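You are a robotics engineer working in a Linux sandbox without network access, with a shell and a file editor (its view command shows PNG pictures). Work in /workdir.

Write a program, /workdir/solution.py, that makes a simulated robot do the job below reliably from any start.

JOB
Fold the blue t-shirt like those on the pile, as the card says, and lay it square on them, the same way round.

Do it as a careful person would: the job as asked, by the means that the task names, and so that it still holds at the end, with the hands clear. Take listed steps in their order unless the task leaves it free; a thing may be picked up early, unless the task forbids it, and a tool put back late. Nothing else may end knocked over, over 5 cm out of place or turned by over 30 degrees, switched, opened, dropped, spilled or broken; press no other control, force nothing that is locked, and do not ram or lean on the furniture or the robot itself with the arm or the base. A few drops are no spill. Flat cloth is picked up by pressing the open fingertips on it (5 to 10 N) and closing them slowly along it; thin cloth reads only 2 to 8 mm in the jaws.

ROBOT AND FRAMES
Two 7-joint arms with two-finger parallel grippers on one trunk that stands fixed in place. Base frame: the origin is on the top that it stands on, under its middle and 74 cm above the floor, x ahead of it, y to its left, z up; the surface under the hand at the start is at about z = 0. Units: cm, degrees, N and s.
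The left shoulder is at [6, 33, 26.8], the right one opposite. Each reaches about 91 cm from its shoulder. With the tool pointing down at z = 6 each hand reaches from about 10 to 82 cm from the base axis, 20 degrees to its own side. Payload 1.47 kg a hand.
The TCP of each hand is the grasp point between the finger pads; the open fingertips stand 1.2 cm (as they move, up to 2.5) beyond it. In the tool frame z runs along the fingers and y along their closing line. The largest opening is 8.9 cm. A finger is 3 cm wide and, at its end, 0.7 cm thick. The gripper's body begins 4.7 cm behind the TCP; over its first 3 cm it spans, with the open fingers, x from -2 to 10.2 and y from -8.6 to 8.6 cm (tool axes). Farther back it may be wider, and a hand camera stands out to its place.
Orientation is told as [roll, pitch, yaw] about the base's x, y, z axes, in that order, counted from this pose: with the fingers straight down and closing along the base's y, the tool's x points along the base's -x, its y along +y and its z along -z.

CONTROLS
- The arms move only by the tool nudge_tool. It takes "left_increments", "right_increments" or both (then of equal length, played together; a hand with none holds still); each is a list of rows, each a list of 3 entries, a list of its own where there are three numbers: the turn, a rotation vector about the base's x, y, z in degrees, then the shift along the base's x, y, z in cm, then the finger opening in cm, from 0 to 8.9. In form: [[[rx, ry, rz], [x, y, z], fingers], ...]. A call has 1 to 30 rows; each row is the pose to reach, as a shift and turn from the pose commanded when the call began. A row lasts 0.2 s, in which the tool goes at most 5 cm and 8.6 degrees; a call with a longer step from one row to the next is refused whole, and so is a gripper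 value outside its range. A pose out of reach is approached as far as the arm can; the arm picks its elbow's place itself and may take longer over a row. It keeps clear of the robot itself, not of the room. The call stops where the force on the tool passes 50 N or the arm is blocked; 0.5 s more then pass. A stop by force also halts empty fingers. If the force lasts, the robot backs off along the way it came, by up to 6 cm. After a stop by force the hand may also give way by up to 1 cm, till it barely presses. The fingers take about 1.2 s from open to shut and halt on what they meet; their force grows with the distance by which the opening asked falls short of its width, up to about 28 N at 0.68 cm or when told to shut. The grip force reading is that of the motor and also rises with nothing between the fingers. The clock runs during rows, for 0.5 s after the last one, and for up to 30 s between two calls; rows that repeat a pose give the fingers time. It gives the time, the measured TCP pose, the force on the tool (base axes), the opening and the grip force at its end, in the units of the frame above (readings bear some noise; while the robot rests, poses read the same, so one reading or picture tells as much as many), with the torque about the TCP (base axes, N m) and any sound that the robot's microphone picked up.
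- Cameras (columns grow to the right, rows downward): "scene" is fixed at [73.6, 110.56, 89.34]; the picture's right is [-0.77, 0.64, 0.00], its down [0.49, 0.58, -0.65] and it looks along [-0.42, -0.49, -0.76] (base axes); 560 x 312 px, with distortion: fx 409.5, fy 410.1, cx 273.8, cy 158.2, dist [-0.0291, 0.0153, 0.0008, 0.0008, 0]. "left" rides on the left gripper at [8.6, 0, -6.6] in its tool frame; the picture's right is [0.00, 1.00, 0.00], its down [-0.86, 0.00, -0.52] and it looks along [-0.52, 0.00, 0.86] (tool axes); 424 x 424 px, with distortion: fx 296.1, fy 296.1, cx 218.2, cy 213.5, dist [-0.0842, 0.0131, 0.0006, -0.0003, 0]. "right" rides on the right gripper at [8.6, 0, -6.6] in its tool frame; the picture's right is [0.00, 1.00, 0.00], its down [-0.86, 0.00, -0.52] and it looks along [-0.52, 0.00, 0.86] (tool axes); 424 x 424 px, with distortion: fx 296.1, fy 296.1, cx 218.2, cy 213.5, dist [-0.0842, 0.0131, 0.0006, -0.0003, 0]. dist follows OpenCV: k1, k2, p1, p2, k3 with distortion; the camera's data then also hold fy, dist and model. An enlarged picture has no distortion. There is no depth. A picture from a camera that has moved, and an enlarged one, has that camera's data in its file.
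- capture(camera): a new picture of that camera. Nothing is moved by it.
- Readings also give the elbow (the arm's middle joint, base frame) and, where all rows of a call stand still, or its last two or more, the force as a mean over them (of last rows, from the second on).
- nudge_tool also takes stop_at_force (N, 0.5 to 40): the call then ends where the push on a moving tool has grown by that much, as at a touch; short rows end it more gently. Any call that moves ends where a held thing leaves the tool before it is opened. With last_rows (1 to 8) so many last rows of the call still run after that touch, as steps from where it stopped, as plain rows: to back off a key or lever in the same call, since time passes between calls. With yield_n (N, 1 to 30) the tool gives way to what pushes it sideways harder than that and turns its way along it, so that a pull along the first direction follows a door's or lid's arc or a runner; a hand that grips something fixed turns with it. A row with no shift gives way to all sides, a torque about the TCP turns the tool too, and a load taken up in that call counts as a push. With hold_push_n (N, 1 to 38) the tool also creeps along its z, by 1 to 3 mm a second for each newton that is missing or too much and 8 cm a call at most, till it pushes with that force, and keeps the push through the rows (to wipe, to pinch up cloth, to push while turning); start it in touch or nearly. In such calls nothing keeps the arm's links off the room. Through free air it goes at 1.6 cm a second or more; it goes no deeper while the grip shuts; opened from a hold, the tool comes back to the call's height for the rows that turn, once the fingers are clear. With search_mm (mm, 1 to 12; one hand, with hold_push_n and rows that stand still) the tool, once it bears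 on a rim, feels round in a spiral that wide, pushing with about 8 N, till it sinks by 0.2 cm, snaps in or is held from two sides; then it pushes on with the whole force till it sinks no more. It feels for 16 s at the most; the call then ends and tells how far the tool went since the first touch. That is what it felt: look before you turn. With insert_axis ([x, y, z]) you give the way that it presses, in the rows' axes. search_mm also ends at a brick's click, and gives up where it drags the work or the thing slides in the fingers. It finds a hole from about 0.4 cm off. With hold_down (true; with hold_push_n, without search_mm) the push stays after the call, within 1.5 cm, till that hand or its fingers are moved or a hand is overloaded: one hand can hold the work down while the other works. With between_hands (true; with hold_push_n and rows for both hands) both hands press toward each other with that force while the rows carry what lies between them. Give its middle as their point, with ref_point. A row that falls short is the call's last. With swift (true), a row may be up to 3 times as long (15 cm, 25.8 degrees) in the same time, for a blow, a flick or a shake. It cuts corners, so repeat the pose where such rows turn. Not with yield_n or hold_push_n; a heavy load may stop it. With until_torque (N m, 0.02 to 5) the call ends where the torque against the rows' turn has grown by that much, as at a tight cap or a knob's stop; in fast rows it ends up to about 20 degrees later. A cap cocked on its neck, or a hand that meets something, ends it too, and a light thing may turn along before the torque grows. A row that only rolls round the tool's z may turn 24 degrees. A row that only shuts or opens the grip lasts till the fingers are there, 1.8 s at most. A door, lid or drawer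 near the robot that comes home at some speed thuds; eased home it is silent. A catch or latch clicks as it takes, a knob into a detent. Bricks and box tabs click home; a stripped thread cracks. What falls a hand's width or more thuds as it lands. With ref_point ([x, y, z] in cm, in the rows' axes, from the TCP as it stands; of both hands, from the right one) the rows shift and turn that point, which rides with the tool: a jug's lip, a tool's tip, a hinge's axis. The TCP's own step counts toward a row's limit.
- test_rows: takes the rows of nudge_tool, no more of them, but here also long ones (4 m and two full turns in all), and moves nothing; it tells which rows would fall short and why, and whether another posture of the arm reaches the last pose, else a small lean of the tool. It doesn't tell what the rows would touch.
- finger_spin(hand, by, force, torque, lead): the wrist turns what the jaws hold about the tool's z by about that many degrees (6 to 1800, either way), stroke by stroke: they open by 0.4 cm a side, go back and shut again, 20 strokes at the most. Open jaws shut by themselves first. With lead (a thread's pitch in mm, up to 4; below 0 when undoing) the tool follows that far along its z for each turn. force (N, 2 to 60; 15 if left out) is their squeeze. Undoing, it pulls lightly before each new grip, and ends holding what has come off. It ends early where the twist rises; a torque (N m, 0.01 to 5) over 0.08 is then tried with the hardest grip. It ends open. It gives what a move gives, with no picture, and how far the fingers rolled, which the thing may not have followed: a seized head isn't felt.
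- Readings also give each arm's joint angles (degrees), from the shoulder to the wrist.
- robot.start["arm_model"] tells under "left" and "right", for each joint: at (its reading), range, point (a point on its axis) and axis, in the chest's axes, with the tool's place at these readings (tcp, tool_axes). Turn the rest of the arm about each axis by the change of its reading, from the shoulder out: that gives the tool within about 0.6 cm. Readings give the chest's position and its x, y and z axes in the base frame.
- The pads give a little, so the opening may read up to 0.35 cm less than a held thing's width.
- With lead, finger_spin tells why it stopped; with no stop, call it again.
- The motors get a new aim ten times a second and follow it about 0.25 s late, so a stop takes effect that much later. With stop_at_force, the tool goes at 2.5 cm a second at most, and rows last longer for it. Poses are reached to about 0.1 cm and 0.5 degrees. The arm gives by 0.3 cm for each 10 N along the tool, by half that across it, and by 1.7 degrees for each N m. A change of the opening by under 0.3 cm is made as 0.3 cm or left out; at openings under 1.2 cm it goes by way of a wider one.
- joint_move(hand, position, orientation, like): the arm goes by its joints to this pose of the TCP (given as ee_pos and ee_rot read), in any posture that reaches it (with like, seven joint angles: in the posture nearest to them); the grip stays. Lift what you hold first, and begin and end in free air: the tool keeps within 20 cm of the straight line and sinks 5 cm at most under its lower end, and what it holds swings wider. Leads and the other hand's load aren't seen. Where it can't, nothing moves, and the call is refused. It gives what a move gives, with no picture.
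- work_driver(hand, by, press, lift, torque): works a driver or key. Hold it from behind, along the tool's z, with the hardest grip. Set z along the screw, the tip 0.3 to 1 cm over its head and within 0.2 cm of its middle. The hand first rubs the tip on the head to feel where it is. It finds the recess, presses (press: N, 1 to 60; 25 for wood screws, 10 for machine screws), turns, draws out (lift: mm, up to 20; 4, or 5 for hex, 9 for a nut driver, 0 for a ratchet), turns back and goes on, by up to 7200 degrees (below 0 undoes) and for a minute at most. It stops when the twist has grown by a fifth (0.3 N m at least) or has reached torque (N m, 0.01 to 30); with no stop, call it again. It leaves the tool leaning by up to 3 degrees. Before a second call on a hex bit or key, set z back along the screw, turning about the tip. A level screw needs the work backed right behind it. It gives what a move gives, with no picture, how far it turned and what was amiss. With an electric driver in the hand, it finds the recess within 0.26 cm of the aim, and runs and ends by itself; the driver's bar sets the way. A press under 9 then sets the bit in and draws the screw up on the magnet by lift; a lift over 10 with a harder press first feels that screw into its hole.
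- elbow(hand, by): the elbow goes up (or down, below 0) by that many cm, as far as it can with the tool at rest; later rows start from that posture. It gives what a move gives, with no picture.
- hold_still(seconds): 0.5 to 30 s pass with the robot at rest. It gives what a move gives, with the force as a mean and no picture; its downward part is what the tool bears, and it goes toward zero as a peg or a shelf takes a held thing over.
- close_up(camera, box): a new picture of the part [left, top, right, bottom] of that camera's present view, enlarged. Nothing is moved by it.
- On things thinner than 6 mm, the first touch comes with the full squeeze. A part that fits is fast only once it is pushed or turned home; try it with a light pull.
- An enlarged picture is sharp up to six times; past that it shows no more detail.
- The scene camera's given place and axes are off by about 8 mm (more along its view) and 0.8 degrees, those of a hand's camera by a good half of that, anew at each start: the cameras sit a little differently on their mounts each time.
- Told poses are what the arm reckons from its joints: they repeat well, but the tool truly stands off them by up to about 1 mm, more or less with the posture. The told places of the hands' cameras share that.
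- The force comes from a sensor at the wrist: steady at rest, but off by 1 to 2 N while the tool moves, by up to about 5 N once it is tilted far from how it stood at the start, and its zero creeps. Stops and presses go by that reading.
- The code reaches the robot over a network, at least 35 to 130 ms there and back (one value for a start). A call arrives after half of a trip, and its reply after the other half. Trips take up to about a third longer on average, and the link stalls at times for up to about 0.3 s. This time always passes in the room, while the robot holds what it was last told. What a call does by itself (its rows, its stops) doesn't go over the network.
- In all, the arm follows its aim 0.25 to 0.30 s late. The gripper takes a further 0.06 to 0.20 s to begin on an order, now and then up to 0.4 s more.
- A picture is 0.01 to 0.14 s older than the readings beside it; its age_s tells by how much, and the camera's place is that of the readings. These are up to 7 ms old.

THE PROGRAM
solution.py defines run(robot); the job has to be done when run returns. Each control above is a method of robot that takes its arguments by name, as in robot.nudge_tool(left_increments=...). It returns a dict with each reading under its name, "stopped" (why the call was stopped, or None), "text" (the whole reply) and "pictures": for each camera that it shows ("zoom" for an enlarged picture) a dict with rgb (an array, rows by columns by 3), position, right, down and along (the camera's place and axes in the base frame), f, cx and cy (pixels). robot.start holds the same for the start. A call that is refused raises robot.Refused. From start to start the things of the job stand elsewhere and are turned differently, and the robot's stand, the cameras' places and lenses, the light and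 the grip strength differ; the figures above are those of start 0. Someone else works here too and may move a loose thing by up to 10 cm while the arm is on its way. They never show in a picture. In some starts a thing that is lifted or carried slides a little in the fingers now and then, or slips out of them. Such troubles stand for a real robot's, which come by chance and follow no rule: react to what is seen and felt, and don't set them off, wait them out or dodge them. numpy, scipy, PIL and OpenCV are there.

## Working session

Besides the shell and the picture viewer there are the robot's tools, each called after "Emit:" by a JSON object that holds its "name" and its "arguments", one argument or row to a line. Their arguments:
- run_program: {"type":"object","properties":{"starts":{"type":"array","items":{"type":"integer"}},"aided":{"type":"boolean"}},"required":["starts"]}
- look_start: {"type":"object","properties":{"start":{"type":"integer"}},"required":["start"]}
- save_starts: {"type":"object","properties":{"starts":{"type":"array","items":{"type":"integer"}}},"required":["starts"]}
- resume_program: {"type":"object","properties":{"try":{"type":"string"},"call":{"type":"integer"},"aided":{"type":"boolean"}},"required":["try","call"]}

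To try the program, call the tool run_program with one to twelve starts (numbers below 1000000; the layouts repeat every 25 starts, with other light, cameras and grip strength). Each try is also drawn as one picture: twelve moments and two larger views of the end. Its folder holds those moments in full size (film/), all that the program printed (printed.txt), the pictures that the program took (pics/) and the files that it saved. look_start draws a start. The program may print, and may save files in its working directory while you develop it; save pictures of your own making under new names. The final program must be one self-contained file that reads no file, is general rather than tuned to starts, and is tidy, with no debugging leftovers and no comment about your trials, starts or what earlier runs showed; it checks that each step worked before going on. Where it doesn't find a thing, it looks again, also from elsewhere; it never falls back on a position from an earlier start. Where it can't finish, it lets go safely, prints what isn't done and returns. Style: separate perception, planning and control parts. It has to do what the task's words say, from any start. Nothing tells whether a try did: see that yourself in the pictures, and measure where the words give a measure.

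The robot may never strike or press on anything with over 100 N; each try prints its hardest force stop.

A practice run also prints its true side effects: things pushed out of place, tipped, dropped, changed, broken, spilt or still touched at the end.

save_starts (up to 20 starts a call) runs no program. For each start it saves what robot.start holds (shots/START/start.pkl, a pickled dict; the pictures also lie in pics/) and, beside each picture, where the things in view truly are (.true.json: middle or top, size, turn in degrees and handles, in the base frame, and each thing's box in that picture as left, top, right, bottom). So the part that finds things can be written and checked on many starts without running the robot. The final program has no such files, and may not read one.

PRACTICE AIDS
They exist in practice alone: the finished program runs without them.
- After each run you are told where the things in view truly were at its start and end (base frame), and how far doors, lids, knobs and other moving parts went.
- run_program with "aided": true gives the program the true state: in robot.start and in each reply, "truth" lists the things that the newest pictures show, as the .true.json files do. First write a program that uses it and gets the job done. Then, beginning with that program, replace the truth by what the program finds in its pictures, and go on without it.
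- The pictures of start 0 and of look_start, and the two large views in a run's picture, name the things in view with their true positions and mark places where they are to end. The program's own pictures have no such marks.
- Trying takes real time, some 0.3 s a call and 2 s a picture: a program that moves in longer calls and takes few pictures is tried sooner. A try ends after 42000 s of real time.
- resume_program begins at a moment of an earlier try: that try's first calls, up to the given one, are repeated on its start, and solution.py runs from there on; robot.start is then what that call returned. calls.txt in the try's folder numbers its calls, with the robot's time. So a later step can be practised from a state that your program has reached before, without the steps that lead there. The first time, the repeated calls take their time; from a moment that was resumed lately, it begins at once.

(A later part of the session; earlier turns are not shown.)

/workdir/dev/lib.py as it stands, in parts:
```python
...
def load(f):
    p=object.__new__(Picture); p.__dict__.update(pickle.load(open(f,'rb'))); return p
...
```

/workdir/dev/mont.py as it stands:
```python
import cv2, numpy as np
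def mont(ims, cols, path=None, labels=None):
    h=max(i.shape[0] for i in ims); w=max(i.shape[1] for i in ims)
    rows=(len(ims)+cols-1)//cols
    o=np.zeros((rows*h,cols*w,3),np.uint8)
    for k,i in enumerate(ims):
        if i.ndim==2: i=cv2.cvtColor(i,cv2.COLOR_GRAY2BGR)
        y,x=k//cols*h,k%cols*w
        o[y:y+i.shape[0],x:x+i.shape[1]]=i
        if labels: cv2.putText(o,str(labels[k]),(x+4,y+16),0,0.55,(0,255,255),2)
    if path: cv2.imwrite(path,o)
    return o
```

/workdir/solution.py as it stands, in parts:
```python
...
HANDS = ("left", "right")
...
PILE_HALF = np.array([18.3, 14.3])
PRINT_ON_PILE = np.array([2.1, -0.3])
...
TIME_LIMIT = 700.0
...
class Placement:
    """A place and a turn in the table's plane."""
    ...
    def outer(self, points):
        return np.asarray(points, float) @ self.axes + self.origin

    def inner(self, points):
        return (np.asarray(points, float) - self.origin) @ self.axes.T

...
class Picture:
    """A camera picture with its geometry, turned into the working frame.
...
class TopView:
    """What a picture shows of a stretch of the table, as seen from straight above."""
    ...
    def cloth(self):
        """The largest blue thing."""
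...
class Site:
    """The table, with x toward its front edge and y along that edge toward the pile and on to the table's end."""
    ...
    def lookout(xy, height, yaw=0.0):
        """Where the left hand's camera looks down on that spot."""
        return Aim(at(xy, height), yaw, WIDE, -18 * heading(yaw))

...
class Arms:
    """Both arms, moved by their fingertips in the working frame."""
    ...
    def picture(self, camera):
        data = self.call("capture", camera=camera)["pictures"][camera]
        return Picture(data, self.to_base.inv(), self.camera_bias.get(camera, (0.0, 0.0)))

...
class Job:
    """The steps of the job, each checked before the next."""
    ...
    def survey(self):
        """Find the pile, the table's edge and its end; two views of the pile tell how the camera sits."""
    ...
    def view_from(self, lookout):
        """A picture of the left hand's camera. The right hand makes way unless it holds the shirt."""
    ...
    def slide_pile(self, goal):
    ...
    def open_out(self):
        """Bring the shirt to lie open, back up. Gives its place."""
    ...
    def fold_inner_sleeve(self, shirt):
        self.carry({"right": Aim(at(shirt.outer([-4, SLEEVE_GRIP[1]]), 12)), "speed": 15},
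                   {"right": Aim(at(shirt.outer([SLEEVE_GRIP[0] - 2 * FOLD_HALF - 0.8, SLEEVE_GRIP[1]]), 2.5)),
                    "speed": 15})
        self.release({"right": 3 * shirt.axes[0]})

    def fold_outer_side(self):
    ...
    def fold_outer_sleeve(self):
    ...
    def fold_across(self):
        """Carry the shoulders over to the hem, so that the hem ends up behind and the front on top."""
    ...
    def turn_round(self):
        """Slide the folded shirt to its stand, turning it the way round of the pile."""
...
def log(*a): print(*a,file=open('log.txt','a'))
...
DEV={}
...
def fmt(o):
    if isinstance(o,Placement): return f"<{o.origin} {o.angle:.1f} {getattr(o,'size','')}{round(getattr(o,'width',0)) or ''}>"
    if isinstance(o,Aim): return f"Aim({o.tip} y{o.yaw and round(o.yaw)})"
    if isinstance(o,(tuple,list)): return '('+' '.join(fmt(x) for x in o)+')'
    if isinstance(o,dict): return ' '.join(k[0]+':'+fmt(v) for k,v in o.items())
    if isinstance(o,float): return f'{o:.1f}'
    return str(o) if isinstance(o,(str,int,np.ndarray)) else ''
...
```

```bash
cd /workdir && sed -n 331,800p src/e_job.py; cat dev/g2.py dev/dbg.py dev/mk.sh dev/lg.sh
```

```text
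        """Slide the folded shirt to its stand, turning it the way round of the pile."""
        stand = self.site.stand
        parcel = find_parcel(self.look(1.5))
        for _ in range(4):
            self.slide("right", parcel, stand, [3, -2], parcel.angle + 90)
            parcel = find_parcel(self.look(1.5, Site.lookout(stand.origin, 48)))
            if abs(wrap(stand.angle - parcel.angle)) < 12 and distance(stand.origin, parcel.origin) < 3:
                return parcel
        raise Trouble("the folded shirt did not turn")

    def stack_by_fold(self, parcel):
        """Lift the folded shirt by both ends of its fold and lay it on the pile, collar first."""
        pile = self.site.pile
        hold = parcel.size / 2 - [1.5, 2.4]
        sides = {"left": 1, "right": -1}
        self.pinch({hand: Aim(at(parcel.outer(hold * [1, side]), 0.8), parcel.angle + 90, 4.0, 0)
                    for hand, side in sides.items()})

        def held(frame, back, height, speed=18.0):
            return {**{hand: Aim(at(frame.outer([hold[0] - back, side * hold[1]]), height), frame.angle + 90)
                       for hand, side in sides.items()}, "speed": speed}

        length = parcel.size[0] - 2
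        high = PILE_TOP + length + 4
        self.carry(held(parcel, 0, 8, 12), held(parcel, 8, 24), held(parcel, 18, high),
                   held(pile, length - 2, high, 15), {"rows": 5})
        self.carry(*[held(pile, back, PILE_TOP + height, 12) for back, height in
                     ((length - 3, length), (22, length - 6), (13, 19), (5, 10), (1.5, 4), (0.5, 2.2))])
        self.release({hand: 3 * pile.axes[0] for hand in HANDS})

    def stack_by_sides(self, parcel):
        """Lift the folded shirt by both sides, with the hem, and lay it on the pile, fold first."""
        pile = self.site.pile
        hem = 2 * parcel.size[0] - HEM_CORNER[1] + 1
        hold = hem + 3.0 - parcel.size[0] / 2
        sides = {"left": 1, "right": -1}
        spots = {hand: side * (np.median(parcel.outline.reach(parcel, 90 * side, (-side * hold - 2, -side * hold + 2))[1])
                               - 2.0) for hand, side in sides.items()}
        self.pinch({hand: Aim(at(parcel.outer([hold, across]), 0.8), parcel.angle, 4.5, 0)
                    for hand, across in spots.items()})

        def held(frame, ahead, height, lean, speed=18.0):
            return {**{hand: Aim(at(frame.outer([hold + ahead, across - 1.0 * sides[hand]]), height), frame.angle,
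                                 lean=lean * frame.axes[0]) for hand, across in spots.items()}, "speed": speed}

        length = parcel.size[0] / 2 - hold
        high = PILE_TOP + length + 5
        self.carry(held(parcel, 0, 8, 10, 12), held(parcel, 12, high, 40), held(pile, length + 1, high, 40, 15),
                   {"rows": 5})
        self.carry(*[held(pile, ahead, PILE_TOP + height, lean, 12) for ahead, height, lean in
                     ((length, length, 40), (11, 18, 45), (3, 9, 45), (0, 3, 35), (0, 1.8, 10))])
        self.release({hand: 4 * side * pile.axes[1] for hand, side in sides.items()})

    def mind_time(self):
        if self.arms.state["clock"] > TIME_LIMIT:
            raise Trouble("time is up")
def run(robot):
    j=Job(robot); a=j.arms; log(time.ctime())
    try:
        j.survey(); s=j.site; log('site',s.edge,fmt(s.pile),fmt(s.bed),'end',s.end,'park',fmt(s.parking),'clear',s.clearing,'load',fmt(s.loading),'stand',fmt(s.stand),'bias',a.camera_bias)
        log('TRUE PILE',[(a.to_base.inv().apply(t['centre'])[:2]) for t in robot.start['truth'] if t['name'].startswith('folded')][:1])
        j.slide_pile(s.parking); j.slide_pile(Placement(s.home.origin+[0,9],s.home.angle)); j.push_pile_home()
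    except Exception: log(traceback.format_exc()[-600:])
    log('END',time.ctime())


# ---- development only
import time, pickle, json, os, traceback
np.set_printoptions(precision=1,suppress=True,linewidth=200)
def log(*a): print(*a,file=open('log.txt','a'))
_call=Arms.call
DEV={}
def _dcall(s,name,**k):
    t=time.time(); s.n=getattr(s,'n',0)+1; DEV['arms']=s
    try: r=_call(s,name,**k)
    except Trouble as e:
        log(f'#{s.n} REFUSED',e); raise
    if name in('capture','close_up'):
        out=[]
        for th in r.get('truth') or []:
            if th['name']=='blue t-shirt':
                s.P=P=s.to_base.inv().apply(np.array(th['own_corners']+[th['neck']])); out+=['TRUTH',*P,'open',th['lies_open'],'top',th['top_z'],{k:v for k,v in th.items() if k not in('name','centre','corners','top_z','own_corners','lies_open','neck','box')} or '']
            elif th['name'].startswith('folded') and th['centre'][2]>2: out+=['PILE',s.to_base.inv().apply(th['centre'])[:2],round(wrap(th['yaw']-90-s.angle,180),1)]
        log(f"#{s.n} pic {k.get('camera')}",*out)
    else:
        extra=[l for l in r['text'].split('\n') if 'reach' in l or 'short' in l or 'sound' in l or 'heard' in l]
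        log(f"#{s.n} {name[:5]} real {time.time()-t:.0f} t={s.state['clock']}",*[f"| {h[0]} {s.tip(h)} F{s.force(h)} o{s.state[h+'_opening']} q{[int(q) for q in s.state[h+'_joint angles']]}" for h in HANDS if h+'_increments' in k or k.get('hand')==h],(r.get('stopped') or '')[:110],*extra)
    return r
Arms.call=_dcall
def fmt(o):
    if isinstance(o,Placement): return f"<{o.origin} {o.angle:.1f} {getattr(o,'size','')}{round(getattr(o,'width',0)) or ''}>"
    if isinstance(o,Aim): return f"Aim({o.tip} y{o.yaw and round(o.yaw)})"
    if isinstance(o,(tuple,list)): return '('+' '.join(fmt(x) for x in o)+')'
    if isinstance(o,dict): return ' '.join(k[0]+':'+fmt(v) for k,v in o.items())
    if isinstance(o,float): return f'{o:.1f}'
    return str(o) if isinstance(o,(str,int,np.ndarray)) else ''
def enc(o):
    if isinstance(o,dict): return {k:enc(v) for k,v in o.items()}
    if isinstance(o,list): return [enc(v) for v in o]
    if type(o).__name__ in globals() and hasattr(o,'__dict__') and not isinstance(o,Rotation): return ('@'+type(o).__name__,enc(o.__dict__))
    return o
def dec(o):
    if isinstance(o,tuple) and len(o)==2 and isinstance(o[0],str) and o[0][0]=='@':
        x=object.__new__(globals()[o[0][1:]]); x.__dict__.update(dec(o[1])); return x
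    if isinstance(o,dict): return {k:dec(v) for k,v in o.items()}
    if isinstance(o,list): return [dec(v) for v in o]
    return o
def _wrap(name,f,job=False):
    def g(*a,**k):
        if job:
            j=a[0]; n=getattr(j.arms,'n',0); log('>>',name,fmt(a[1:])); DEV['step']=name if name not in('pinch','look','slide') else DEV.get('step')
            if name not in('pinch','look','slide'): pickle.dump(enc(dict(angle=j.arms.angle,aims=j.arms.aims,site=j.site,n=n)),open(f'ck_{n:03d}_{name}.pkl','wb'))
        try: r=f(*a,**k)
        except Exception as e:
            log('!!',name,repr(e)[:150]); raise
        if fmt(r): log('  =',name,fmt(r))
        return r
    return g
for _n in list(vars(Job)):
    if _n[0]!='_' and callable(getattr(Job,_n)) and _n not in('go','carry','touch','release','look','view_from','mind_time','look_at_pile'): setattr(Job,_n,_wrap(_n,getattr(Job,_n),True))
for _n in 'find_pile find_edge fit_open_shirt fit_strip find_parcel loose_end tail_end find_hem folding_line free_run'.split():
    if _n in globals(): globals()[_n]=_wrap(_n,globals()[_n])
_shirt=TopView.cloth
def _dshirt(v,*a,**k):
    o=None
    try: o=_shirt(v,*a,**k); return o
    finally:
        A=DEV['arms']; np.savez_compressed(f"top_{A.n:03d}_{DEV['step']}.npz",rgb=v.rgb.astype(np.uint8),o=v.xy[0,0],mask=o.mask if o else is_blue(v.rgb),P=getattr(A,'P',np.zeros((0,3))))
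TopView.cloth=_dshirt
_carry=Job.carry
def _dcarry(j,*st,**k):
    try: _carry(j,*st,**k)
    finally:
        if DEV['step'] in FILM and not any(getattr(x,'opening',1)==0 for x in st[-1].values()): j.arms.picture('scene')
Job.carry=_dcarry
FILM=('fold_outer_side','fold_across','stack_by_fold','stack_by_sides','stack')
def restore(job,d,ck):
    import glob
    c=dec(pickle.load(open(f'/workdir/runs/{d}/{ck}.pkl','rb')))
    job.arms.set_frame(c['angle']); job.arms.aims=c['aims']; job.site=c['site']; job.arms.n=c['n']; DEV['arms']=job.arms
#!/bin/bash
cd /workdir
cat src/[a-e]_*.py dev/dbg.py $1 > solution.py
python -c "exec(open('solution.py').read())"; python -m pyflakes solution.py 2>/dev/null; date
#!/bin/bash
sed -e 's/ q\[[^]]*\]//g' -e 's/stopped in row \([0-9]*\) (\([a-z]*\) hand): the force on the tool changed.*/TOUCH/' -e 's/  */ /g' -e 's/\[ /[/g' -e 's/ \]/]/g' -e 's/nudge real/n/' /workdir/runs/$1/log.txt | cut -c1-${2:-200}
```

```bash
cd /workdir && dev/mk.sh dev/g2.py
```

```text
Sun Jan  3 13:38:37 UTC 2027
```

Emit:
{"name": "run_program", "arguments": {
  "starts": [0,10,11,15,19,23,6,13,21,1,2,3],
  "aided": true
}}

```text
start 0: the program ran to its end; ended at 47 s after 22 calls; force stops 0; side effects: none; picture: runs/016_start0/film.png
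truly, at the start (base frame, cm): blue t-shirt middle [33.4, 38.8, 4.3], its own corners (two of the hem, then the upper outer ends) [[37.2, 39.0, 0.3], [40.5, 34.8, 0.2], [27.5, 32.5, 0.1], [27.4, 50.9, 0.1]], the middle of its top edge [33.6, 39.3, 0.9], 13% lying open; folded blue t-shirt middle [39.8, 71.0, 2.9], turned 85.0 degrees; folded blue t-shirt middle [38.2, 72.4, 0.9], turned 83.0 degrees
truly, at the end (base frame, cm): blue t-shirt middle [33.4, 38.8, 4.3], its own corners (two of the hem, then the upper outer ends) [[37.2, 39.0, 0.3], [40.5, 34.8, 0.2], [27.5, 32.5, 0.1], [27.4, 50.9, 0.1]], the middle of its top edge [33.6, 39.3, 0.9], 13% lying open

start 10: the program ran to its end; ended at 84 s after 35 calls; force stops 0; side effects: none; picture: runs/016_start10/film.png
truly, at the start (base frame, cm): blue t-shirt middle [23.8, 4.9, 4.3], its own corners (two of the hem, then the upper outer ends) [[26.2, 2.0, 0.3], [24.8, -3.2, 0.2], [15.1, 5.9, 0.1], [29.9, 16.9, 0.1]], the middle of its top edge [24.3, 5.0, 0.9], 13% lying open; folded blue t-shirt middle [51.8, 23.5, 2.9], turned 46.0 degrees; folded blue t-shirt middle [51.0, 25.2, 0.9], turned 43.0 degrees; folding card middle [33.1, 51.6, 10.7], turned 50.0 degrees
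truly, at the end (base frame, cm): blue t-shirt middle [23.8, 4.9, 4.3], its own corners (two of the hem, then the upper outer ends) [[26.2, 2.0, 0.3], [24.8, -3.2, 0.2], [15.1, 5.9, 0.1], [29.9, 16.9, 0.1]], the middle of its top edge [24.3, 5.0, 0.9], 13% lying open

start 11: the program ran to its end; ended at 48 s after 22 calls; force stops 0; side effects: none; picture: runs/016_start11/film.png
truly, at the start (base frame, cm): blue t-shirt middle [31.3, 28.4, 4.3], its own corners (two of the hem, then the upper outer ends) [[35.0, 29.0, 0.3], [38.7, 25.1, 0.2], [25.9, 21.5, 0.1], [24.2, 39.8, 0.1]], the middle of its top edge [31.4, 28.9, 0.9], 13% lying open; folded blue t-shirt middle [28.7, 64.9, 2.9], turned 90.0 degrees; folded blue t-shirt middle [27.0, 65.7, 0.9], turned 87.0 degrees
truly, at the end (base frame, cm): blue t-shirt middle [31.3, 28.4, 4.3], its own corners (two of the hem, then the upper outer ends) [[35.0, 29.0, 0.3], [38.7, 25.1, 0.2], [25.9, 21.5, 0.1], [24.2, 39.8, 0.1]], the middle of its top edge [31.4, 28.9, 0.9], 13% lying open

start 15: the program ran to its end; ended at 64 s after 28 calls; force stops 0; side effects: none; picture: runs/016_start15/film.png
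truly, at the start (base frame, cm): blue t-shirt middle [31.5, 22.6, 4.3], its own corners (two of the hem, then the upper outer ends) [[35.2, 22.5, 0.3], [38.2, 18.1, 0.2], [25.1, 16.6, 0.1], [26.3, 35.0, 0.1]], the middle of its top edge [31.7, 23.1, 0.9], 13% lying open; folded blue t-shirt middle [27.6, 55.9, 2.9], turned 89.0 degrees; folded blue t-shirt middle [25.9, 56.8, 0.9], turned 87.0 degrees
truly, at the end (base frame, cm): blue t-shirt middle [31.5, 22.6, 4.3], its own corners (two of the hem, then the upper outer ends) [[35.2, 22.5, 0.3], [38.2, 18.1, 0.2], [25.1, 16.6, 0.1], [26.3, 35.0, 0.1]], the middle of its top edge [31.7, 23.1, 0.9], 13% lying open

start 19: the program ran to its end; ended at 46 s after 22 calls; force stops 0; side effects: none; picture: runs/016_start19/film.png
truly, at the start (base frame, cm): blue t-shirt middle [36.5, 19.7, 4.3], its own corners (two of the hem, then the upper outer ends) [[39.0, 16.9, 0.3], [37.6, 11.7, 0.2], [27.9, 20.6, 0.1], [42.5, 31.8, 0.1]], the middle of its top edge [37.1, 19.9, 0.9], 13% lying open; folded blue t-shirt middle [68.3, 51.5, 2.9], turned 47.0 degrees; folded blue t-shirt middle [67.4, 53.2, 0.9], turned 44.0 degrees; folding card middle [47.3, 79.3, 10.7], turned 46.0 degrees
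truly, at the end (base frame, cm): blue t-shirt middle [36.5, 19.7, 4.3], its own corners (two of the hem, then the upper outer ends) [[39.0, 16.9, 0.3], [37.6, 11.7, 0.2], [27.9, 20.6, 0.1], [42.5, 31.8, 0.1]], the middle of its top edge [37.1, 19.9, 0.9], 13% lying open

start 23: the program ran to its end; ended at 66 s after 28 calls; force stops 0; side effects: none; picture: runs/016_start23/film.png
truly, at the start (base frame, cm): blue t-shirt middle [34.0, 16.5, 4.3], its own corners (two of the hem, then the upper outer ends) [[37.5, 17.9, 0.3], [42.0, 15.0, 0.2], [30.4, 8.5, 0.1], [24.4, 26.0, 0.1]], the middle of its top edge [34.0, 17.0, 0.9], 13% lying open; folded blue t-shirt middle [34.7, 48.0, 2.9], turned 94.0 degrees; folded blue t-shirt middle [33.0, 48.3, 0.9], turned 92.0 degrees
truly, at the end (base frame, cm): blue t-shirt middle [34.0, 16.5, 4.3], its own corners (two of the hem, then the upper outer ends) [[37.5, 17.9, 0.3], [42.0, 15.0, 0.2], [30.4, 8.5, 0.1], [24.4, 26.0, 0.1]], the middle of its top edge [34.0, 17.0, 0.9], 13% lying open

start 6: the program ran to its end; ended at 70 s after 29 calls; force stops 0; side effects: none; picture: runs/016_start6/film.png
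truly, at the start (base frame, cm): blue t-shirt middle [23.1, 7.8, 4.3], its own corners (two of the hem, then the upper outer ends) [[25.6, 5.0, 0.3], [24.2, -0.2, 0.2], [14.4, 8.7, 0.1], [29.0, 20.0, 0.1]], the middle of its top edge [23.6, 8.0, 0.9], 13% lying open; folded blue t-shirt middle [51.2, 28.9, 2.9], turned 48.0 degrees; folded blue t-shirt middle [50.3, 30.4, 0.9], turned 45.0 degrees; folding card middle [26.0, 57.7, 10.7], turned 49.0 degrees
truly, at the end (base frame, cm): blue t-shirt middle [23.1, 7.8, 4.3], its own corners (two of the hem, then the upper outer ends) [[25.6, 5.0, 0.3], [24.2, -0.2, 0.2], [14.4, 8.7, 0.1], [29.0, 20.0, 0.1]], the middle of its top edge [23.6, 8.0, 0.9], 13% lying open

start 13: the program ran to its end; ended at 67 s after 28 calls; force stops 0; side effects: none; picture: runs/016_start13/film.png
truly, at the start (base frame, cm): blue t-shirt middle [23.1, 12.2, 4.3], its own corners (two of the hem, then the upper outer ends) [[26.0, 9.7, 0.2], [25.2, 4.4, 0.2], [14.4, 12.1, 0.1], [27.7, 24.9, 0.1]], the middle of its top edge [23.7, 12.4, 0.9], 13% lying open; folding card middle [32.1, 62.2, 10.7], turned 40.0 degrees; folded blue t-shirt middle [55.2, 37.7, 2.9], turned 51.0 degrees; folded blue t-shirt middle [54.0, 38.9, 0.9], turned 48.0 degrees
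truly, at the end (base frame, cm): blue t-shirt middle [23.1, 12.2, 4.3], its own corners (two of the hem, then the upper outer ends) [[26.0, 9.7, 0.2], [25.2, 4.4, 0.2], [14.4, 12.1, 0.1], [27.7, 24.9, 0.1]], the middle of its top edge [23.7, 12.4, 0.9], 13% lying open

start 21: the program ran to its end; ended at 65 s after 28 calls; force stops 0; side effects: none; picture: runs/016_start21/film.png
truly, at the start (base frame, cm): blue t-shirt middle [34.6, 24.1, 4.3], its own corners (two of the hem, then the upper outer ends) [[38.2, 22.8, 0.3], [39.6, 17.6, 0.2], [26.6, 20.6, 0.1], [33.9, 37.5, 0.1]], the middle of its top edge [35.0, 24.5, 0.9], 14% lying open; folding card middle [42.4, 73.3, 10.7], turned 47.0 degrees; folded blue t-shirt middle [64.0, 46.1, 2.9], turned 42.0 degrees; folded blue t-shirt middle [63.7, 48.2, 0.9], turned 40.0 degrees
truly, at the end (base frame, cm): blue t-shirt middle [34.6, 24.1, 4.3], its own corners (two of the hem, then the upper outer ends) [[38.2, 22.8, 0.3], [39.6, 17.6, 0.2], [26.6, 20.6, 0.1], [33.9, 37.5, 0.1]], the middle of its top edge [35.0, 24.5, 0.9], 14% lying open

start 1: the program ran to its end; ended at 67 s after 29 calls; force stops 0; side effects: none; picture: runs/016_start1/film.png
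truly, at the start (base frame, cm): blue t-shirt middle [35.7, 6.8, 4.3], its own corners (two of the hem, then the upper outer ends) [[37.7, 3.7, 0.3], [35.7, -1.3, 0.2], [27.2, 8.9, 0.1], [43.2, 18.0, 0.1]], the middle of its top edge [36.2, 6.9, 0.9], 14% lying open; folded blue t-shirt middle [58.9, 29.1, 2.9], turned 49.0 degrees; folded blue t-shirt middle [57.9, 30.5, 0.9], turned 47.0 degrees; folding card middle [33.6, 55.8, 10.7], turned 41.0 degrees
truly, at the end (base frame, cm): blue t-shirt middle [35.7, 6.8, 4.3], its own corners (two of the hem, then the upper outer ends) [[37.7, 3.7, 0.3], [35.7, -1.3, 0.2], [27.2, 8.9, 0.1], [43.2, 18.0, 0.1]], the middle of its top edge [36.2, 6.9, 0.9], 14% lying open

start 2: the program ran to its end; ended at 64 s after 28 calls; force stops 0; side effects: none; picture: runs/016_start2/film.png
truly, at the start (base frame, cm): blue t-shirt middle [25.6, 6.5, 4.3], its own corners (two of the hem, then the upper outer ends) [[27.7, 3.4, 0.3], [25.6, -1.6, 0.2], [17.2, 8.7, 0.1], [33.3, 17.6, 0.1]], the middle of its top edge [26.2, 6.6, 0.9], 13% lying open; folding card middle [36.4, 54.6, 10.7], turned 48.0 degrees; folded blue t-shirt middle [61.4, 30.6, 2.9], turned 46.0 degrees; folded blue t-shirt middle [60.6, 32.4, 0.9], turned 44.0 degrees
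truly, at the end (base frame, cm): blue t-shirt middle [25.6, 6.5, 4.3], its own corners (two of the hem, then the upper outer ends) [[27.7, 3.4, 0.3], [25.6, -1.6, 0.2], [17.2, 8.7, 0.1], [33.3, 17.6, 0.1]], the middle of its top edge [26.2, 6.6, 0.9], 13% lying open

start 3: the program ran to its end; ended at 51 s after 22 calls; force stops 0; side effects: none; picture: runs/016_start3/film.png
truly, at the start (base frame, cm): blue t-shirt middle [40.8, 15.6, 4.3], its own corners (two of the hem, then the upper outer ends) [[44.0, 13.6, 0.3], [44.2, 8.2, 0.2], [32.2, 14.0, 0.1], [43.0, 28.9, 0.1]], the middle of its top edge [41.3, 15.9, 0.9], 13% lying open; folding card middle [52.9, 70.4, 10.7], turned 44.0 degrees
truly, at the end (base frame, cm): blue t-shirt middle [40.8, 15.6, 4.3], its own corners (two of the hem, then the upper outer ends) [[44.0, 13.6, 0.3], [44.2, 8.2, 0.2], [32.2, 14.0, 0.1], [43.0, 28.9, 0.1]], the middle of its top edge [41.3, 15.9, 0.9], 13% lying open
```

```bash
cd /workdir && for s in 0 10 11 15 19 23 6 13 21 1 2 3; do echo == $s; grep -E "^site|TRUE PILE|Traceback|Error|!!|REFUSED|short" runs/016_start$s/log.txt | cut -c1-260; done; dev/lg.sh 016_start10 170
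```

```text
== 0
site 62.035822681836805 <[40.2 71.1] -4.7 > <[ 38. -11.] 0.0 > end 110.58427093604203 park <[40.2 71.1] -4.7 > clear [42. 22.] load <[40.2 37.1] -4.7 > stand <[40.   2.1] 0.0 > bias {'left': array([ 0.3, -0.2])}
TRUE PILE [array([40.1, 70.8])]
== 10
site 41.775352234568345 <[19.8 53.6] 1.0 > <[18.8  4. ] 0.0 > end 90.08763815373582 park <[20.5 87.1] 0.0 > clear [21.8 41. ] load <[19.8 53.6] 1.0 > stand <[19.8 18.6] 0.0 > bias {'left': array([-0.4,  0.1])}
TRUE PILE [array([19.8, 53.3])]
== 11
site 52.12360074609359 <[29.1 65.1] -0.1 > <[29.1 -9. ] 0.0 > end 94.59533358646058 park <[29.8 76.5] 0.0 > clear [32.1 19. ] load <[32.1 41.1] -0.1 > stand <[30.1  6.1] 0.0 > bias {'left': array([0.1, 0.1])}
TRUE PILE [array([28.9, 64.8])]
== 15
site 51.993947975869084 <[27.8 56.1] -0.7 > <[ 30. -10.] 0.0 > end 94.64153913248958 park <[28.5 75.5] 0.0 > clear [32. 19.] load <[30.8 52.1] -0.7 > stand <[30.   9.1] 0.0 > bias {'left': array([ 0.4, -0.5])}
TRUE PILE [array([27.8, 55.8])]
== 19
site 36.42103491316353 <[11.5 85.6] 2.0 > <[12.4  8. ] 0.0 > end 115.58572080218386 park <[12.2 93.5] 0.0 > clear [16.4 45. ] load <[11.5 67.6] 2.0 > stand <[14.4 32.6] 0.0 > bias {'left': array([0. , 0.5])}
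TRUE PILE [array([11.4, 84.8])]
#19 nudge real 4 t=38.5 | l [ 11.9 111.5   3.1] F[-0.2  0.1 -0.1] o8.88 q[-26, 91, 8, 23, 6, 13, 5]  left hand out of reach, approached as far as the arm can: row 24 (row 24: the arm is stretched; short by 1.2 cm and 1.0 degrees)
== 23
site 56.613786596633496 <[34.9 48. ] 4.1 > <[ 32.6 -11. ] 0.0 > end 83.52449072985303 park <[35.6 74.5] 0.0 > clear [36.6 25. ] load <[34.9 38. ] 4.1 > stand <[34.6  3. ] 0.0 > bias {'left': array([-0.4, -0.2])}
TRUE PILE [array([35. , 47.8])]
== 6
site 36.45157025937211 <[15.2 56.8] 2.7 > <[12.5  8. ] 0.0 > end 95.30072124657241 park <[15.9 92.3] 0.0 > clear [16.5 45. ] load <[15.2 56.8] 2.7 > stand <[14.5 21.8] 0.0 > bias {'left': array([-0.2,  0.5])}
TRUE PILE [array([15.4, 56.8])]
== 13
site 36.43631201945339 <[11.8 65.9] 5.5 > <[12.4  8. ] 0.0 > end 94.85703263430064 park <[12.5 91.9] 0.0 > clear [16.4 45. ] load <[11.8 65.9] 5.5 > stand <[14.4 30.9] 0.0 > bias {'left': array([ 0.8, -0. ])}
TRUE PILE [array([12. , 65.8])]
== 21
site 36.88884373634996 <[12.9 78.3] -2.9 > <[12.9  8. ] 0.0 > end 114.82351264036916 park <[13.6 93.5] 0.0 > clear [16.9 45. ] load <[12.9 70.3] -2.9 > stand <[14.9 35.3] 0.0 > bias {'left': array([-0.1, -0.2])}
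TRUE PILE [array([12.7, 77.8])]
== 1
site 41.82203460151794 <[21.1 62.5] 4.0 > <[17.8  5. ] 0.0 > end 99.48919347698812 park <[21.8 90.5] 0.0 > clear [21.8 42. ] load <[21.1 62.5] 4.0 > stand <[19.8 27.5] 0.0 > bias {'left': array([-0.4, -0.3])}
TRUE PILE [array([21.2, 62.2])]
== 2
site 41.73571178617812 <[21.6 65.1] 1.2 > <[17.7  5. ] 0.0 > end 99.63819281066736 park <[22.3 90.5] 0.0 > clear [21.7 42. ] load <[21.6 65.1] 1.2 > stand <[19.7 30.1] 0.0 > bias {'left': array([ 1. , -0.6])}
TRUE PILE [array([21.8, 65.1])]
== 3
site 42.09567692103355 <[21.  80.4] 1.7 > <[18.1  5. ] 0.0 > end 109.37682562349528 park <[21.7 90.5] 0.0 > clear [22.1 42. ] load <[21.  68.4] 1.7 > stand <[20.1 33.4] 0.0 > bias {'left': array([-0. , -0.7])}
TRUE PILE []
#19 nudge real 6 t=42.7 | l [ 22.6 107.9   6.1] F[-0.1 -0.1 -0.5] o8.89 q[-19, 88, 8, 24, 12, 13, 3]  left hand out of reach, approached as far as the arm can: row 23 (row 23: the arm is stretched; short by 1.7 cm and 1.0 degrees)
Sun Jan 3 13:40:57 2027
>> survey ()
#1 joint real 3 t=3.5 | r [35.9 -40. 35.] F[0.2 0.8 0.4] o8.88 
#2 joint real 3 t=7.1 | l [37. 40. 58.] F[0. 0.1 0.] o8.88 
#3 pic left TRUTH [26.2 2. 0.3] [24.8 -3.2 0.2] [15.1 5.9 0.1] [29.9 16.9 0.1] [24.3 5. 0.9] open 0.13 top 11.4 
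 = find_pile <[51.4 23.6] -44.3 >
#4 n 3 t=10.2 | l [52.7 21.9 56.] F[-0.3 -0.3 0.3] o8.88 
#5 pic left TRUTH [26.2 2. 0.3] [24.8 -3.2 0.2] [15.1 5.9 0.1] [29.9 16.9 0.1] [24.3 5. 0.9] open 0.13 top 11.4 
 = find_pile <[51.8 23.3] -44.3 >
#6 n 3 t=14.1 | l [52.7 22. 56.] F[-0.1 0.2 0.] o8.88 
#7 pic left TRUTH [26.2 2. 0.3] [24.8 -3.2 0.2] [15.1 5.9 0.1] [29.9 16.9 0.1] [24.3 5. 0.9] open 0.13 top 11.4 
 = find_pile <[51.8 24.] -44.2 >
#8 pic left TRUTH [26.2 2. 0.3] [24.8 -3.2 0.2] [15.1 5.9 0.1] [29.9 16.9 0.1] [24.3 5. 0.9] open 0.13 top 11.4 
 = find_pile <[52. 23.7] -44.2 >
 = find_edge <[67.7 8.4] -45.2 >
 = free_run 36.5
site 41.775352234568345 <[19.8 53.6] 1.0 > <[18.8 4.] 0.0 > end 90.08763815373582 park <[20.5 87.1] 0.0 > clear [21.8 41.] load <[19.8 53.6] 1.0 > stand <[19.8 18.6] 0.0 
TRUE PILE [array([19.8, 53.3])]
>> slide_pile (<[20.5 87.1] 0.0 >)
#9 n 1 t=15.8 | l [19.8 53.6 49.9] F[-0.1 0.4 0.1] o8.88 | r [58.7 -15.1 35.] F[-0.1 0.9 0.1] o8.88 
#10 pic left TRUTH [17. 20. 0.3] [19.7 15.3 0.2] [6.4 14.9 0.1] [9.1 33.1 0.1] [13.6 20.8 0.9] open 0.13 top 11.4 
 = find_pile <[19.9 53.6] 1.1 >
>> slide (left <[19.9 53.6] 1.1 > <[20.5 87.1] 0.0 > (-0.5 -3) 91.1)
#11 n 3 t=20.5 | l [19.5 50.4 6.1] F[-0.1 -0. -0.1] o8.88 
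#12 n 3 t=22.9 | l [19.4 50.6 2.6] F[0.1 0.1 -0.2] o8.88 TOUCH
#13 n 10 t=27.2 | l [20.1 84.2 2.3] F[-1. -3.7 7.3] o8.92 
#14 n 3 t=29.2 | l [20. 84.2 13.5] F[0.1 0. -0.1] o8.88 
#15 n 3 t=33.4 | l [20.5 87. 50.] F[-0.6 0.6 -0.1] o8.88 | r [58.7 -15. 35.] F[-0.2 0.9 0.] o8.88 
#16 joint real 2 t=35.9 | l [20.5 87. 49.9] F[-0.2 0.6 0.] o8.88 
#17 pic left TRUTH [17. 20. 0.3] [19.7 15.3 0.2] [6.4 14.9 0.1] [9.1 33.1 0.1] [13.6 20.8 0.9] open 0.13 top 11.4 
 = find_pile <[20.6 85.] 4.0 >
>> slide (left <[20.6 85.] 4.0 > <[20.5 87.1] 0.0 > (-0.5 -3) 94.0)
#18 n 3 t=40.6 | l [20.3 82. 6.2] F[0.1 0.1 0.3] o8.88 
#19 n 3 t=43.0 | l [20.2 81.9 2.6] F[-0.3 -0. -0.1] o8.88 TOUCH
#20 n 4 t=45.0 | l [20.3 84. 2.3] F[-0.7 -2.8 6.7] o8.92 
#21 n 3 t=46.9 | l [20. 84.1 13.5] F[-0.1 -0.1 -0.1] o8.88 
#22 n 3 t=51.1 | l [20.5 87. 49.9] F[0.3 0.3 -0.6] o8.88 | r [58.7 -15. 35.] F[-0.1 0.8 0.2] o8.88 
#23 pic left TRUTH [17. 20. 0.3] [19.7 15.3 0.2] [6.4 14.9 0.1] [9.1 33.1 0.1] [13.6 20.8 0.9] open 0.13 top 11.4 
 = find_pile <[20.8 86.9] 0.3 >
>> slide_pile (<[19.8 62.6] 1.0 >)
#24 n 1 t=52.8 | l [20.7 86.9 50.2] F[-0.1 0.3 0.] o8.88 | r [58.7 -15. 35.] F[0.2 0.8 0.] o8.88 
#25 pic left TRUTH [17. 20. 0.3] [19.7 15.3 0.2] [6.4 14.9 0.1] [9.1 33.1 0.1] [13.6 20.8 0.9] open 0.13 top 11.4 
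 = find_pile <[20.8 86.9] 0.2 >
>> slide (left <[20.8 86.9] 0.2 > <[19.8 62.6] 1.0 > (-0.5 -3) 90.2)
#26 n 4 t=57.8 | l [20.3 83.9 6.] F[0.1 -0.1 0.1] o8.88 
#27 n 3 t=60.2 | l [20.3 83.9 2.6] F[-0.1 -0. 0.1] o8.88 TOUCH
#28 n 7 t=63.8 | l [19.6 60.1 2.3] F[0.3 4. 7.9] o8.92 
#29 n 2 t=65.0 | l [19.3 59.5 13.4] F[-0.1 0.2 -0.1] o8.88 
#30 n 3 t=69.3 | l [19.8 62.6 50.] F[-0.4 0.2 -0.2] o8.88 | r [58.7 -15. 35.] F[0.2 0.8 -0.1] o8.88 
#31 pic left TRUTH [17. 20. 0.3] [19.7 15.3 0.2] [6.4 14.9 0.1] [9.1 33.1 0.1] [13.6 20.8 0.9] open 0.13 top 11.4 
 = find_pile <[20.1 62.9] 2.0 >
>> push_pile_home ()
#32 n 6 t=75.9 | l [19.4 74.6 -0.5] F[-0.9 0.8 -0.2] o8.88 
#33 n 4 t=79.1 | l [19.3 71.6 13.9] F[-0.4 0.1 -0.4] o8.88 
#34 n 3 t=83.8 | l [19.8 53.6 50.] F[-0.5 0.1 0.] o8.88 | r [58.7 -15. 35.] F[0.2 0.6 -0.2] o8.88 
#35 pic left TRUTH [17. 20. 0.3] [19.7 15.3 0.2] [6.4 14.9 0.1] [9.1 33.1 0.1] [13.6 20.8 0.9] open 0.13 top 11.4 
 = find_pile <[20.7 53.7] 4.8 >
END Sun Jan 3 13:42:33 2027
```

```bash
cd /workdir && cat dev/mock.py dev/f1.py dev/tv.py dev/lib.py; nproc; free -g
```

```text
import os,sys,shutil,pickle,json,glob
shutil.rmtree('/tmp/mock',ignore_errors=True); os.makedirs('/tmp/mock'); os.chdir('/tmp/mock')
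exec(compile(open('/workdir/solution.py').read(),'/workdir/solution.py','exec'))
def load(f):
    p=object.__new__(Picture); p.__dict__.update(pickle.load(open('/workdir/runs/'+f+'.pkl','rb'))); return p
def png(f,a):
    f='/workdir/runs/'+f; d=json.load(open(f+'.json')); d['rgb']=cv2.imread(f+'.png')[...,::-1]; return Picture(d,a.to_base.inv())
class R:
    class Refused(Exception): pass
    def __init__(s): s.start=pickle.load(open('/workdir/shots/19/start.pkl','rb')); s.s=dict(s.start,text='',stopped=None)
    def joint_move(s,hand,position,orientation,like): s.s=dict(s.s); s.s[hand+'_ee_pos']=position; s.s[hand+'_ee_rot']=orientation; return s.s
    def hold_still(s,seconds): return s.s
    def nudge_tool(s,**k):
        s.s=dict(s.s); s.s['stopped']=None
        for h in HANDS:
            rows=k.get(h+'_increments')
            if not rows: continue
            P=np.array([[0,0,0]]+[r[1] for r in rows]); Q=Rotation.from_rotvec([[0,0,0]]+[r[0] for r in rows],degrees=True)
            assert np.linalg.norm(np.diff(P,axis=0),axis=1).max()<=5 and np.degrees((Q[1:]*Q[:-1].inv()).magnitude()).max()<=8.6
            r=rows[-1]
            if 'stop_at_force' in k: r=rows[min(len(rows)//2,13)]; s.s['stopped']='touch'
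            s.s[h+'_ee_pos']=list(np.add(s.s[h+'_ee_pos'],r[1])); s.s[h+'_opening']=max(r[2],0.3)
            s.s[h+'_ee_rot']=list((Rotation.from_rotvec(r[0],degrees=True)*Rotation.from_euler('xyz',s.s[h+'_ee_rot'],degrees=True)).as_euler('xyz',degrees=True))
            n=len(rows)
        s.s['clock']=round(s.s['clock']+0.2*n+0.6,1); return s.s
cnt={}
def pic(a,cam):
    st=DEV['step']; cnt[st]=n=cnt.get(st,0)+1
    if cam=='scene': return png('010_start19/pics/051_scene' if st=='lay_out' else '008_start19/pics/000_scene',a)
    if st=='survey': return png('008_start19/pics/004_left',a) if a.angle==0 else load('008_start19/snap00_ref')
    return load({'take_by_side':'008_start19/snap00_ref','take_end':'008_start19/snap00_ref','take_tail':'008_start19/snap00_ref','drape':'008_start19/snap08_side','fold_outer_side':'010_start19/snap02_flap1','fold_outer_sleeve':'010_start19/snap05_pre','fold_across':'010_start19/snap08_flap2','turn_round':'012_start19/snap00_pack','stack':'012_start19/snap06_laid'}.get(st,'012_start19/snap06_laid'))
Arms.picture=pic
j=Job(R()); j.survey()
for f in (j.take_by_side,lambda:j.lay_out(52),j.fold_outer_side,j.fold_outer_sleeve,j.fold_across,j.turn_round,lambda:j.stack(find_parcel(j.look(1.5))),j.put_down):
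    try: f()
    except Trouble as e: log('TROUBLE',e)
def run(robot):
    j=Job(robot); log(time.ctime())
    try:
        j.survey(); log('site',j.site.edge,fmt(j.site.pile),fmt(j.site.bed))
        for attempt in range(2):
            try:
                j.lay_out(j.take_by_side()); break
            except Trouble:
                if attempt or j.arms.state['clock']>120: raise
                j.put_down()
        j.fold_outer_side(); j.fold_outer_sleeve(); j.fold_across(); j.stack(j.turn_round())
    except Exception: log(traceback.format_exc()[-600:])
    j.arms.picture('scene'); log('END',time.ctime())
# tv.py COLS SCALE PATTERN RUNS : top views with outlines and true corners
from lib import *
import types
cols,k,pat=int(sys.argv[1]),float(sys.argv[2]),sys.argv[3]; ims=[];names=[]
for d in [x for g in sys.argv[4:] for x in sorted(glob.glob('/workdir/runs/'+g))]:
    m=re.search(r'site .*> <\[ *(\S+) +(\S+?) *\]',open(d+'/log.txt').read()); y0=float(m.group(2)) if m else 6
    for f in sorted(glob.glob(d+'/top_*.npz')):
        if not re.search(pat,os.path.basename(f)): continue
        z=np.load(f); v=types.SimpleNamespace(rgb=z['rgb'].astype(float),STEP=0.25); h,w=v.rgb.shape[:2]
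        v.xy=lattice((0,h*.25),(0,w*.25),.25)+z['o']; yr=(y0-14,y0+76)
        if 'stack' in f or 'check' in f: yr=(v.xy[0,-1,1]-70,v.xy[0,-1,1])
        D=Draw(v,yr,k); D.outline(types.SimpleNamespace(mask=z['mask']))
        for p,t in zip(z['P'],['hA','hB','tB','tA','n']): D.dot(p,(255,255,255),t,2)
        ims.append(D.im); names.append(d.split('start')[-1]+' '+os.path.basename(f)[4:-4])
mont(ims,cols,'/workdir/v/a.png',names)
import glob,pickle,sys,json,re,os
for _f in sorted(glob.glob('/workdir/src/[a-e]_*.py')): exec(compile(open(_f).read(),_f,'exec'))
from mont import mont
np.set_printoptions(precision=1,suppress=True,linewidth=200)
def load(f):
    p=object.__new__(Picture); p.__dict__.update(pickle.load(open(f,'rb'))); return p
def bgr(p): return np.ascontiguousarray(p.rgb[...,::-1])
def shoulders(ang): return {'left':spin(-ang).apply([6,33,26.8]),'right':spin(-ang).apply([6,-33,26.8])}
def loadpng(f,ang=0):
    d=json.load(open(f[:-4]+'.json')); d['rgb']=cv2.imread(f)[...,::-1]; return Picture(d,spin(-ang))
class Draw:
    def __init__(s,view,yr,k=1.25,gain=1.4):
        j0,j1=[int((y-view.xy[0,0,1])/view.STEP) for y in yr]; j0=max(j0,0); s.j=(j0,j1); s.k=k; s.view=view
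        s.o=view.xy[0,j0]; s.im=cv2.resize(np.clip(view.rgb[:,j0:j1,::-1]*gain,0,255).astype(np.uint8),None,fx=k,fy=k,interpolation=cv2.INTER_CUBIC)
        for x in range(-20,70,10):
            for y in range(-60,120,10): cv2.drawMarker(s.im,s.px([x,y]),(0,0,255),0,4); cv2.putText(s.im,str(y),(s.px([x,y])[0]-8,s.im.shape[0]-3),0,0.35,(0,255,255))
            cv2.putText(s.im,str(x),(0,s.px([x,0])[1]+4),0,0.35,(0,255,255))
    def px(s,p): q=(np.asarray(p)[:2]-s.o)/s.view.STEP*s.k; return int(round(q[1])),int(round(q[0]))
    def outline(s,o,c=(0,255,0)):
        m=cv2.resize(o.mask[:,s.j[0]:s.j[1]].astype(np.uint8),s.im.shape[1::-1],interpolation=cv2.INTER_NEAREST)
        cv2.drawContours(s.im,cv2.findContours(m,0,1)[0],-1,c,1)
    def dot(s,p,c=(0,255,255),t=None,r=3):
        cv2.circle(s.im,s.px(p),r,c,1)
        if t is not None: cv2.putText(s.im,str(t),tuple(np.add(s.px(p),4).tolist()),0,0.4,c)
    def line(s,P,c=(255,0,255)): cv2.polylines(s.im,[np.array([s.px(p) for p in P])],False,c,1)
2
               total        used        free      shared  buff/cache   available
Mem:               3           0           3           0           0           3
Swap:              0           0           0
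```

```bash
cd /workdir && cat > dev/mock.py <<'EOF'
import os,sys,shutil,pickle,json,glob
shutil.rmtree('/tmp/mock',ignore_errors=True); os.makedirs('/tmp/mock'); os.chdir('/tmp/mock')
exec(compile(open('/workdir/solution.py').read(),'/workdir/solution.py','exec'))
START=int(sys.argv[1]) if len(sys.argv)>1 else 19
def png(f,a):
    d=json.load(open(f[:-4]+'.json')); d['rgb']=cv2.imread(f)[...,::-1]; return Picture(d,a.to_base.inv())
class R:
    class Refused(Exception): pass
    def __init__(s): s.start=pickle.load(open(f'/workdir/shots/{START}/start.pkl','rb')); s.s=dict(s.start,text='',stopped=None)
    def joint_move(s,hand,position,orientation,like): s.s=dict(s.s); s.s[hand+'_ee_pos']=position; s.s[hand+'_ee_rot']=orientation; return s.s
    def hold_still(s,seconds): return s.s
    def nudge_tool(s,**k):
        s.s=dict(s.s); s.s['stopped']=None
        for h in HANDS:
            rows=k.get(h+'_increments')
            if not rows: continue
            P=np.array([[0,0,0]]+[r[1] for r in rows]); Q=Rotation.from_rotvec([[0,0,0]]+[r[0] for r in rows],degrees=True)
            assert np.linalg.norm(np.diff(P,axis=0),axis=1).max()<=5 and np.degrees((Q[1:]*Q[:-1].inv()).magnitude()).max()<=8.6
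            r=rows[-1]
            if 'stop_at_force' in k: r=rows[min(len(rows)//2,13)]; s.s['stopped']='touch'
            s.s[h+'_ee_pos']=list(np.add(s.s[h+'_ee_pos'],r[1])); s.s[h+'_opening']=max(r[2],0.3)
            s.s[h+'_ee_rot']=list((Rotation.from_rotvec(r[0],degrees=True)*Rotation.from_euler('xyz',s.s[h+'_ee_rot'],degrees=True)).as_euler('xyz',degrees=True))
            n=len(rows)
        s.s['clock']=round(s.s['clock']+0.2*n+0.6,1); return s.s
PICS=sorted(glob.glob(f'/workdir/runs/016_start{START}/pics/*_left.png'))[1:]
class Fake:
    def __init__(s,polys,mark=None): s.polys=polys; s.mark=mark
    def colours(s,P):
        from matplotlib.path import Path
        xy=P[...,:2].reshape(-1,2); rgb=np.zeros((len(xy),3),np.float32)+[170,160,150]
        for p in s.polys: rgb[Path(p).contains_points(xy)]=[40,70,130]
        for m in s.mark or []:
            q=m.inner(xy); rgb[np.linalg.norm(q,axis=1)<2.8]=[200,170,30]; rgb[(abs(q[:,0]-6)<1)&(abs(q[:,1])<6)]=[200,200,200]
        return rgb.reshape(P.shape)
def rect(p,h): return p.outer(np.array(h)*[[1,1],[1,-1],[-1,-1],[-1,1]])
cnt={}
def pic(a,cam):
    st=DEV['step']; cnt[st]=n=cnt.get(st,0)+1
    if st=='survey': return png(PICS[n-1],a)
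    s=J.site; b=s.bed
    if st=='slide_pile' and n%2==0: s.pile=GOAL[0]
    if st=='push_pile_home': s.pile=s.home
    polys=[rect(s.pile,PILE_HALF)]; marks=[Placement(s.pile.outer(PRINT_ON_PILE),s.pile.angle)]
    half=[[7.6,0],[13.7,3.3],[35.5,14.5],[27.5,28],[23,27],[21.3,63]]
    if st in('open_out','take_end','take_tail','change_sleeves'): polys+=[b.outer([[0,20],[10,30],[0,45],[-10,30]])]
    if st in('take_by_side','drape'): polys+=[b.outer([[-12,8],[20,15],[20,58],[-12,68]])]
    if st=='lay_out': polys+=[b.outer(half+[[-14,63],[-14,3.3],[-7.6,0]])]
    if st=='fold_outer_side': polys+=[b.outer(half+[[-14,63],[-14,3.3],[-7.6,0]])]
    if st=='fold_outer_sleeve': polys+=[b.outer(half[:2]+[[20,8],[14,14],[14,63],[-14,63],[-14,3.3],[-7.6,0]])]
    if st=='fold_across': polys+=[b.outer(half[:2]+[[14,63],[-14,63],[-14,3.3],[-7.6,0]])]
    if st=='turn_round':
        p=Placement(b.outer([0,45]),-90) if n==1 else s.stand
        polys+=[rect(p,[18,14])]; marks+=[Placement(p.outer([0,0]),p.angle)]
    return Fake(polys,marks)
Arms.picture=pic
GOAL=[None]; _sp=Job.slide_pile
def sp(j,g): GOAL[0]=g; cnt['slide_pile']=0; _sp(j,g)
Job.slide_pile=sp
_init=Job.__init__
def init(j,r):
    global J; _init(j,r); J=j
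Job.__init__=init
run(R())
EOF
cat > dev/f1.py <<'EOF'
def run(robot):
    j=Job(robot); log(time.ctime())
    try:
        j.survey(); s=j.site; log('site',s.edge,fmt(s.pile),fmt(s.bed)); log('end',s.end,'park',fmt(s.parking),'clear',s.clearing,'load',fmt(s.loading),'stand',fmt(s.stand),'bias',j.arms.camera_bias)
        global TIME_LIMIT; TIME_LIMIT=230
        j.slide_pile(s.parking)
        j.fold_inner_sleeve(j.open_out())
        j.fold_outer_side(); j.fold_outer_sleeve(); j.fold_across(); parcel=j.turn_round()
        j.slide_pile(s.loading)
        (j.stack_by_fold if int(abs(robot.start['left_ee_pos'][0])*100)%2 else j.stack_by_sides)(parcel)
        DEV['step']='check'
        TopView(j.view_from(Site.lookout(s.pile.origin,50)),s.edge,s.pile.origin[1]+np.array([-35,35]),4.5).cloth()
    except Exception: log(traceback.format_exc()[-600:])
    j.arms.picture('scene'); log('END',time.ctime())
EOF
dev/mk.sh dev/f1.py; python -c "import matplotlib" ; time python dev/mock.py 19; sed -e 's/ q\[[^]]*\]//g' -e 's/ F\[[^]]*\]//g' -e 's/  */ /g' /tmp/mock/log.txt | cut -c1-170
```

```text
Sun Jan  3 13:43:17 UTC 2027
Sun Jan 3 13:43:17 2027
>> survey ()
#1 joint real 0 t=0.0 | r [ 36. -40. 35.] o8.88 
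#2 joint real 0 t=0.0 | l [37. 40. 58.] o8.88 
 = find_pile <[68.1 52.5] -44.1 >
#3 nudge real 0 t=3.0 | l [69.4 50.8 56. ] o8.9 
 = find_pile <[68.3 52.1] -43.3 >
#4 nudge real 0 t=6.8 | l [69.4 50.8 56. ] o8.9 
 = find_pile <[69.2 52.4] -43.3 >
 = find_pile <[69.2 52.4] -43.3 >
 = find_edge <[87.4 35.3] -45.3 >
 = free_run 30.0
site 36.41949303815326 <[11.4 86.1] 2.0 > <[12.4 8. ] 0.0 >
end 116.07796872631707 park <[12.1 93.5] 0.0 > clear [16.4 45. ] load <[11.4 68.1] 2.0 > stand <[14.4 33.1] 0.0 > bias {'left': array([0. , 0.5])}
>> slide_pile (<[12.1 93.5] 0.0 >)
#5 nudge real 0 t=8.2 | l [11.4 86.1 50. ] o8.9 | r [ 58.7 -15. 35. ] o8.9 
!! find_pile ModuleNotFoundError("No module named 'matplotlib'")
!! slide_pile ModuleNotFoundError("No module named 'matplotlib'")
/solution.py", line 778, in look_at_pile
 pile = find_pile(self.view_from(Site.lookout(expected + [0, shift], height)), expected)
 File "/workdir/solution.py", line 1154, in g
 try: r=f(*a,**k)
 ~^^^^^^^^
 File "/workdir/solution.py", line 195, in find_pile
 for mark in sorted(find_prints(picture.colours(raised(xy, PILE_TOP)), xy, 0.3), key=lambda m: -m.origin[1]):
 ~~~~~~~~~~~~~~~^^^^^^^^^^^^^^^^^^^^^^
 File "/workdir/dev/mock.py", line 29, in colours
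 from matplotlib.path import Path
ModuleNotFoundError: No module named 'matplotlib'

END Sun Jan 3 13:43:18 2027Traceback (most recent call last):
  File "<string>", line 1, in <module>
    import matplotlib
ModuleNotFoundError: No module named 'matplotlib'

real	0m0.603s
user	0m0.723s
sys	0m0.073s
```

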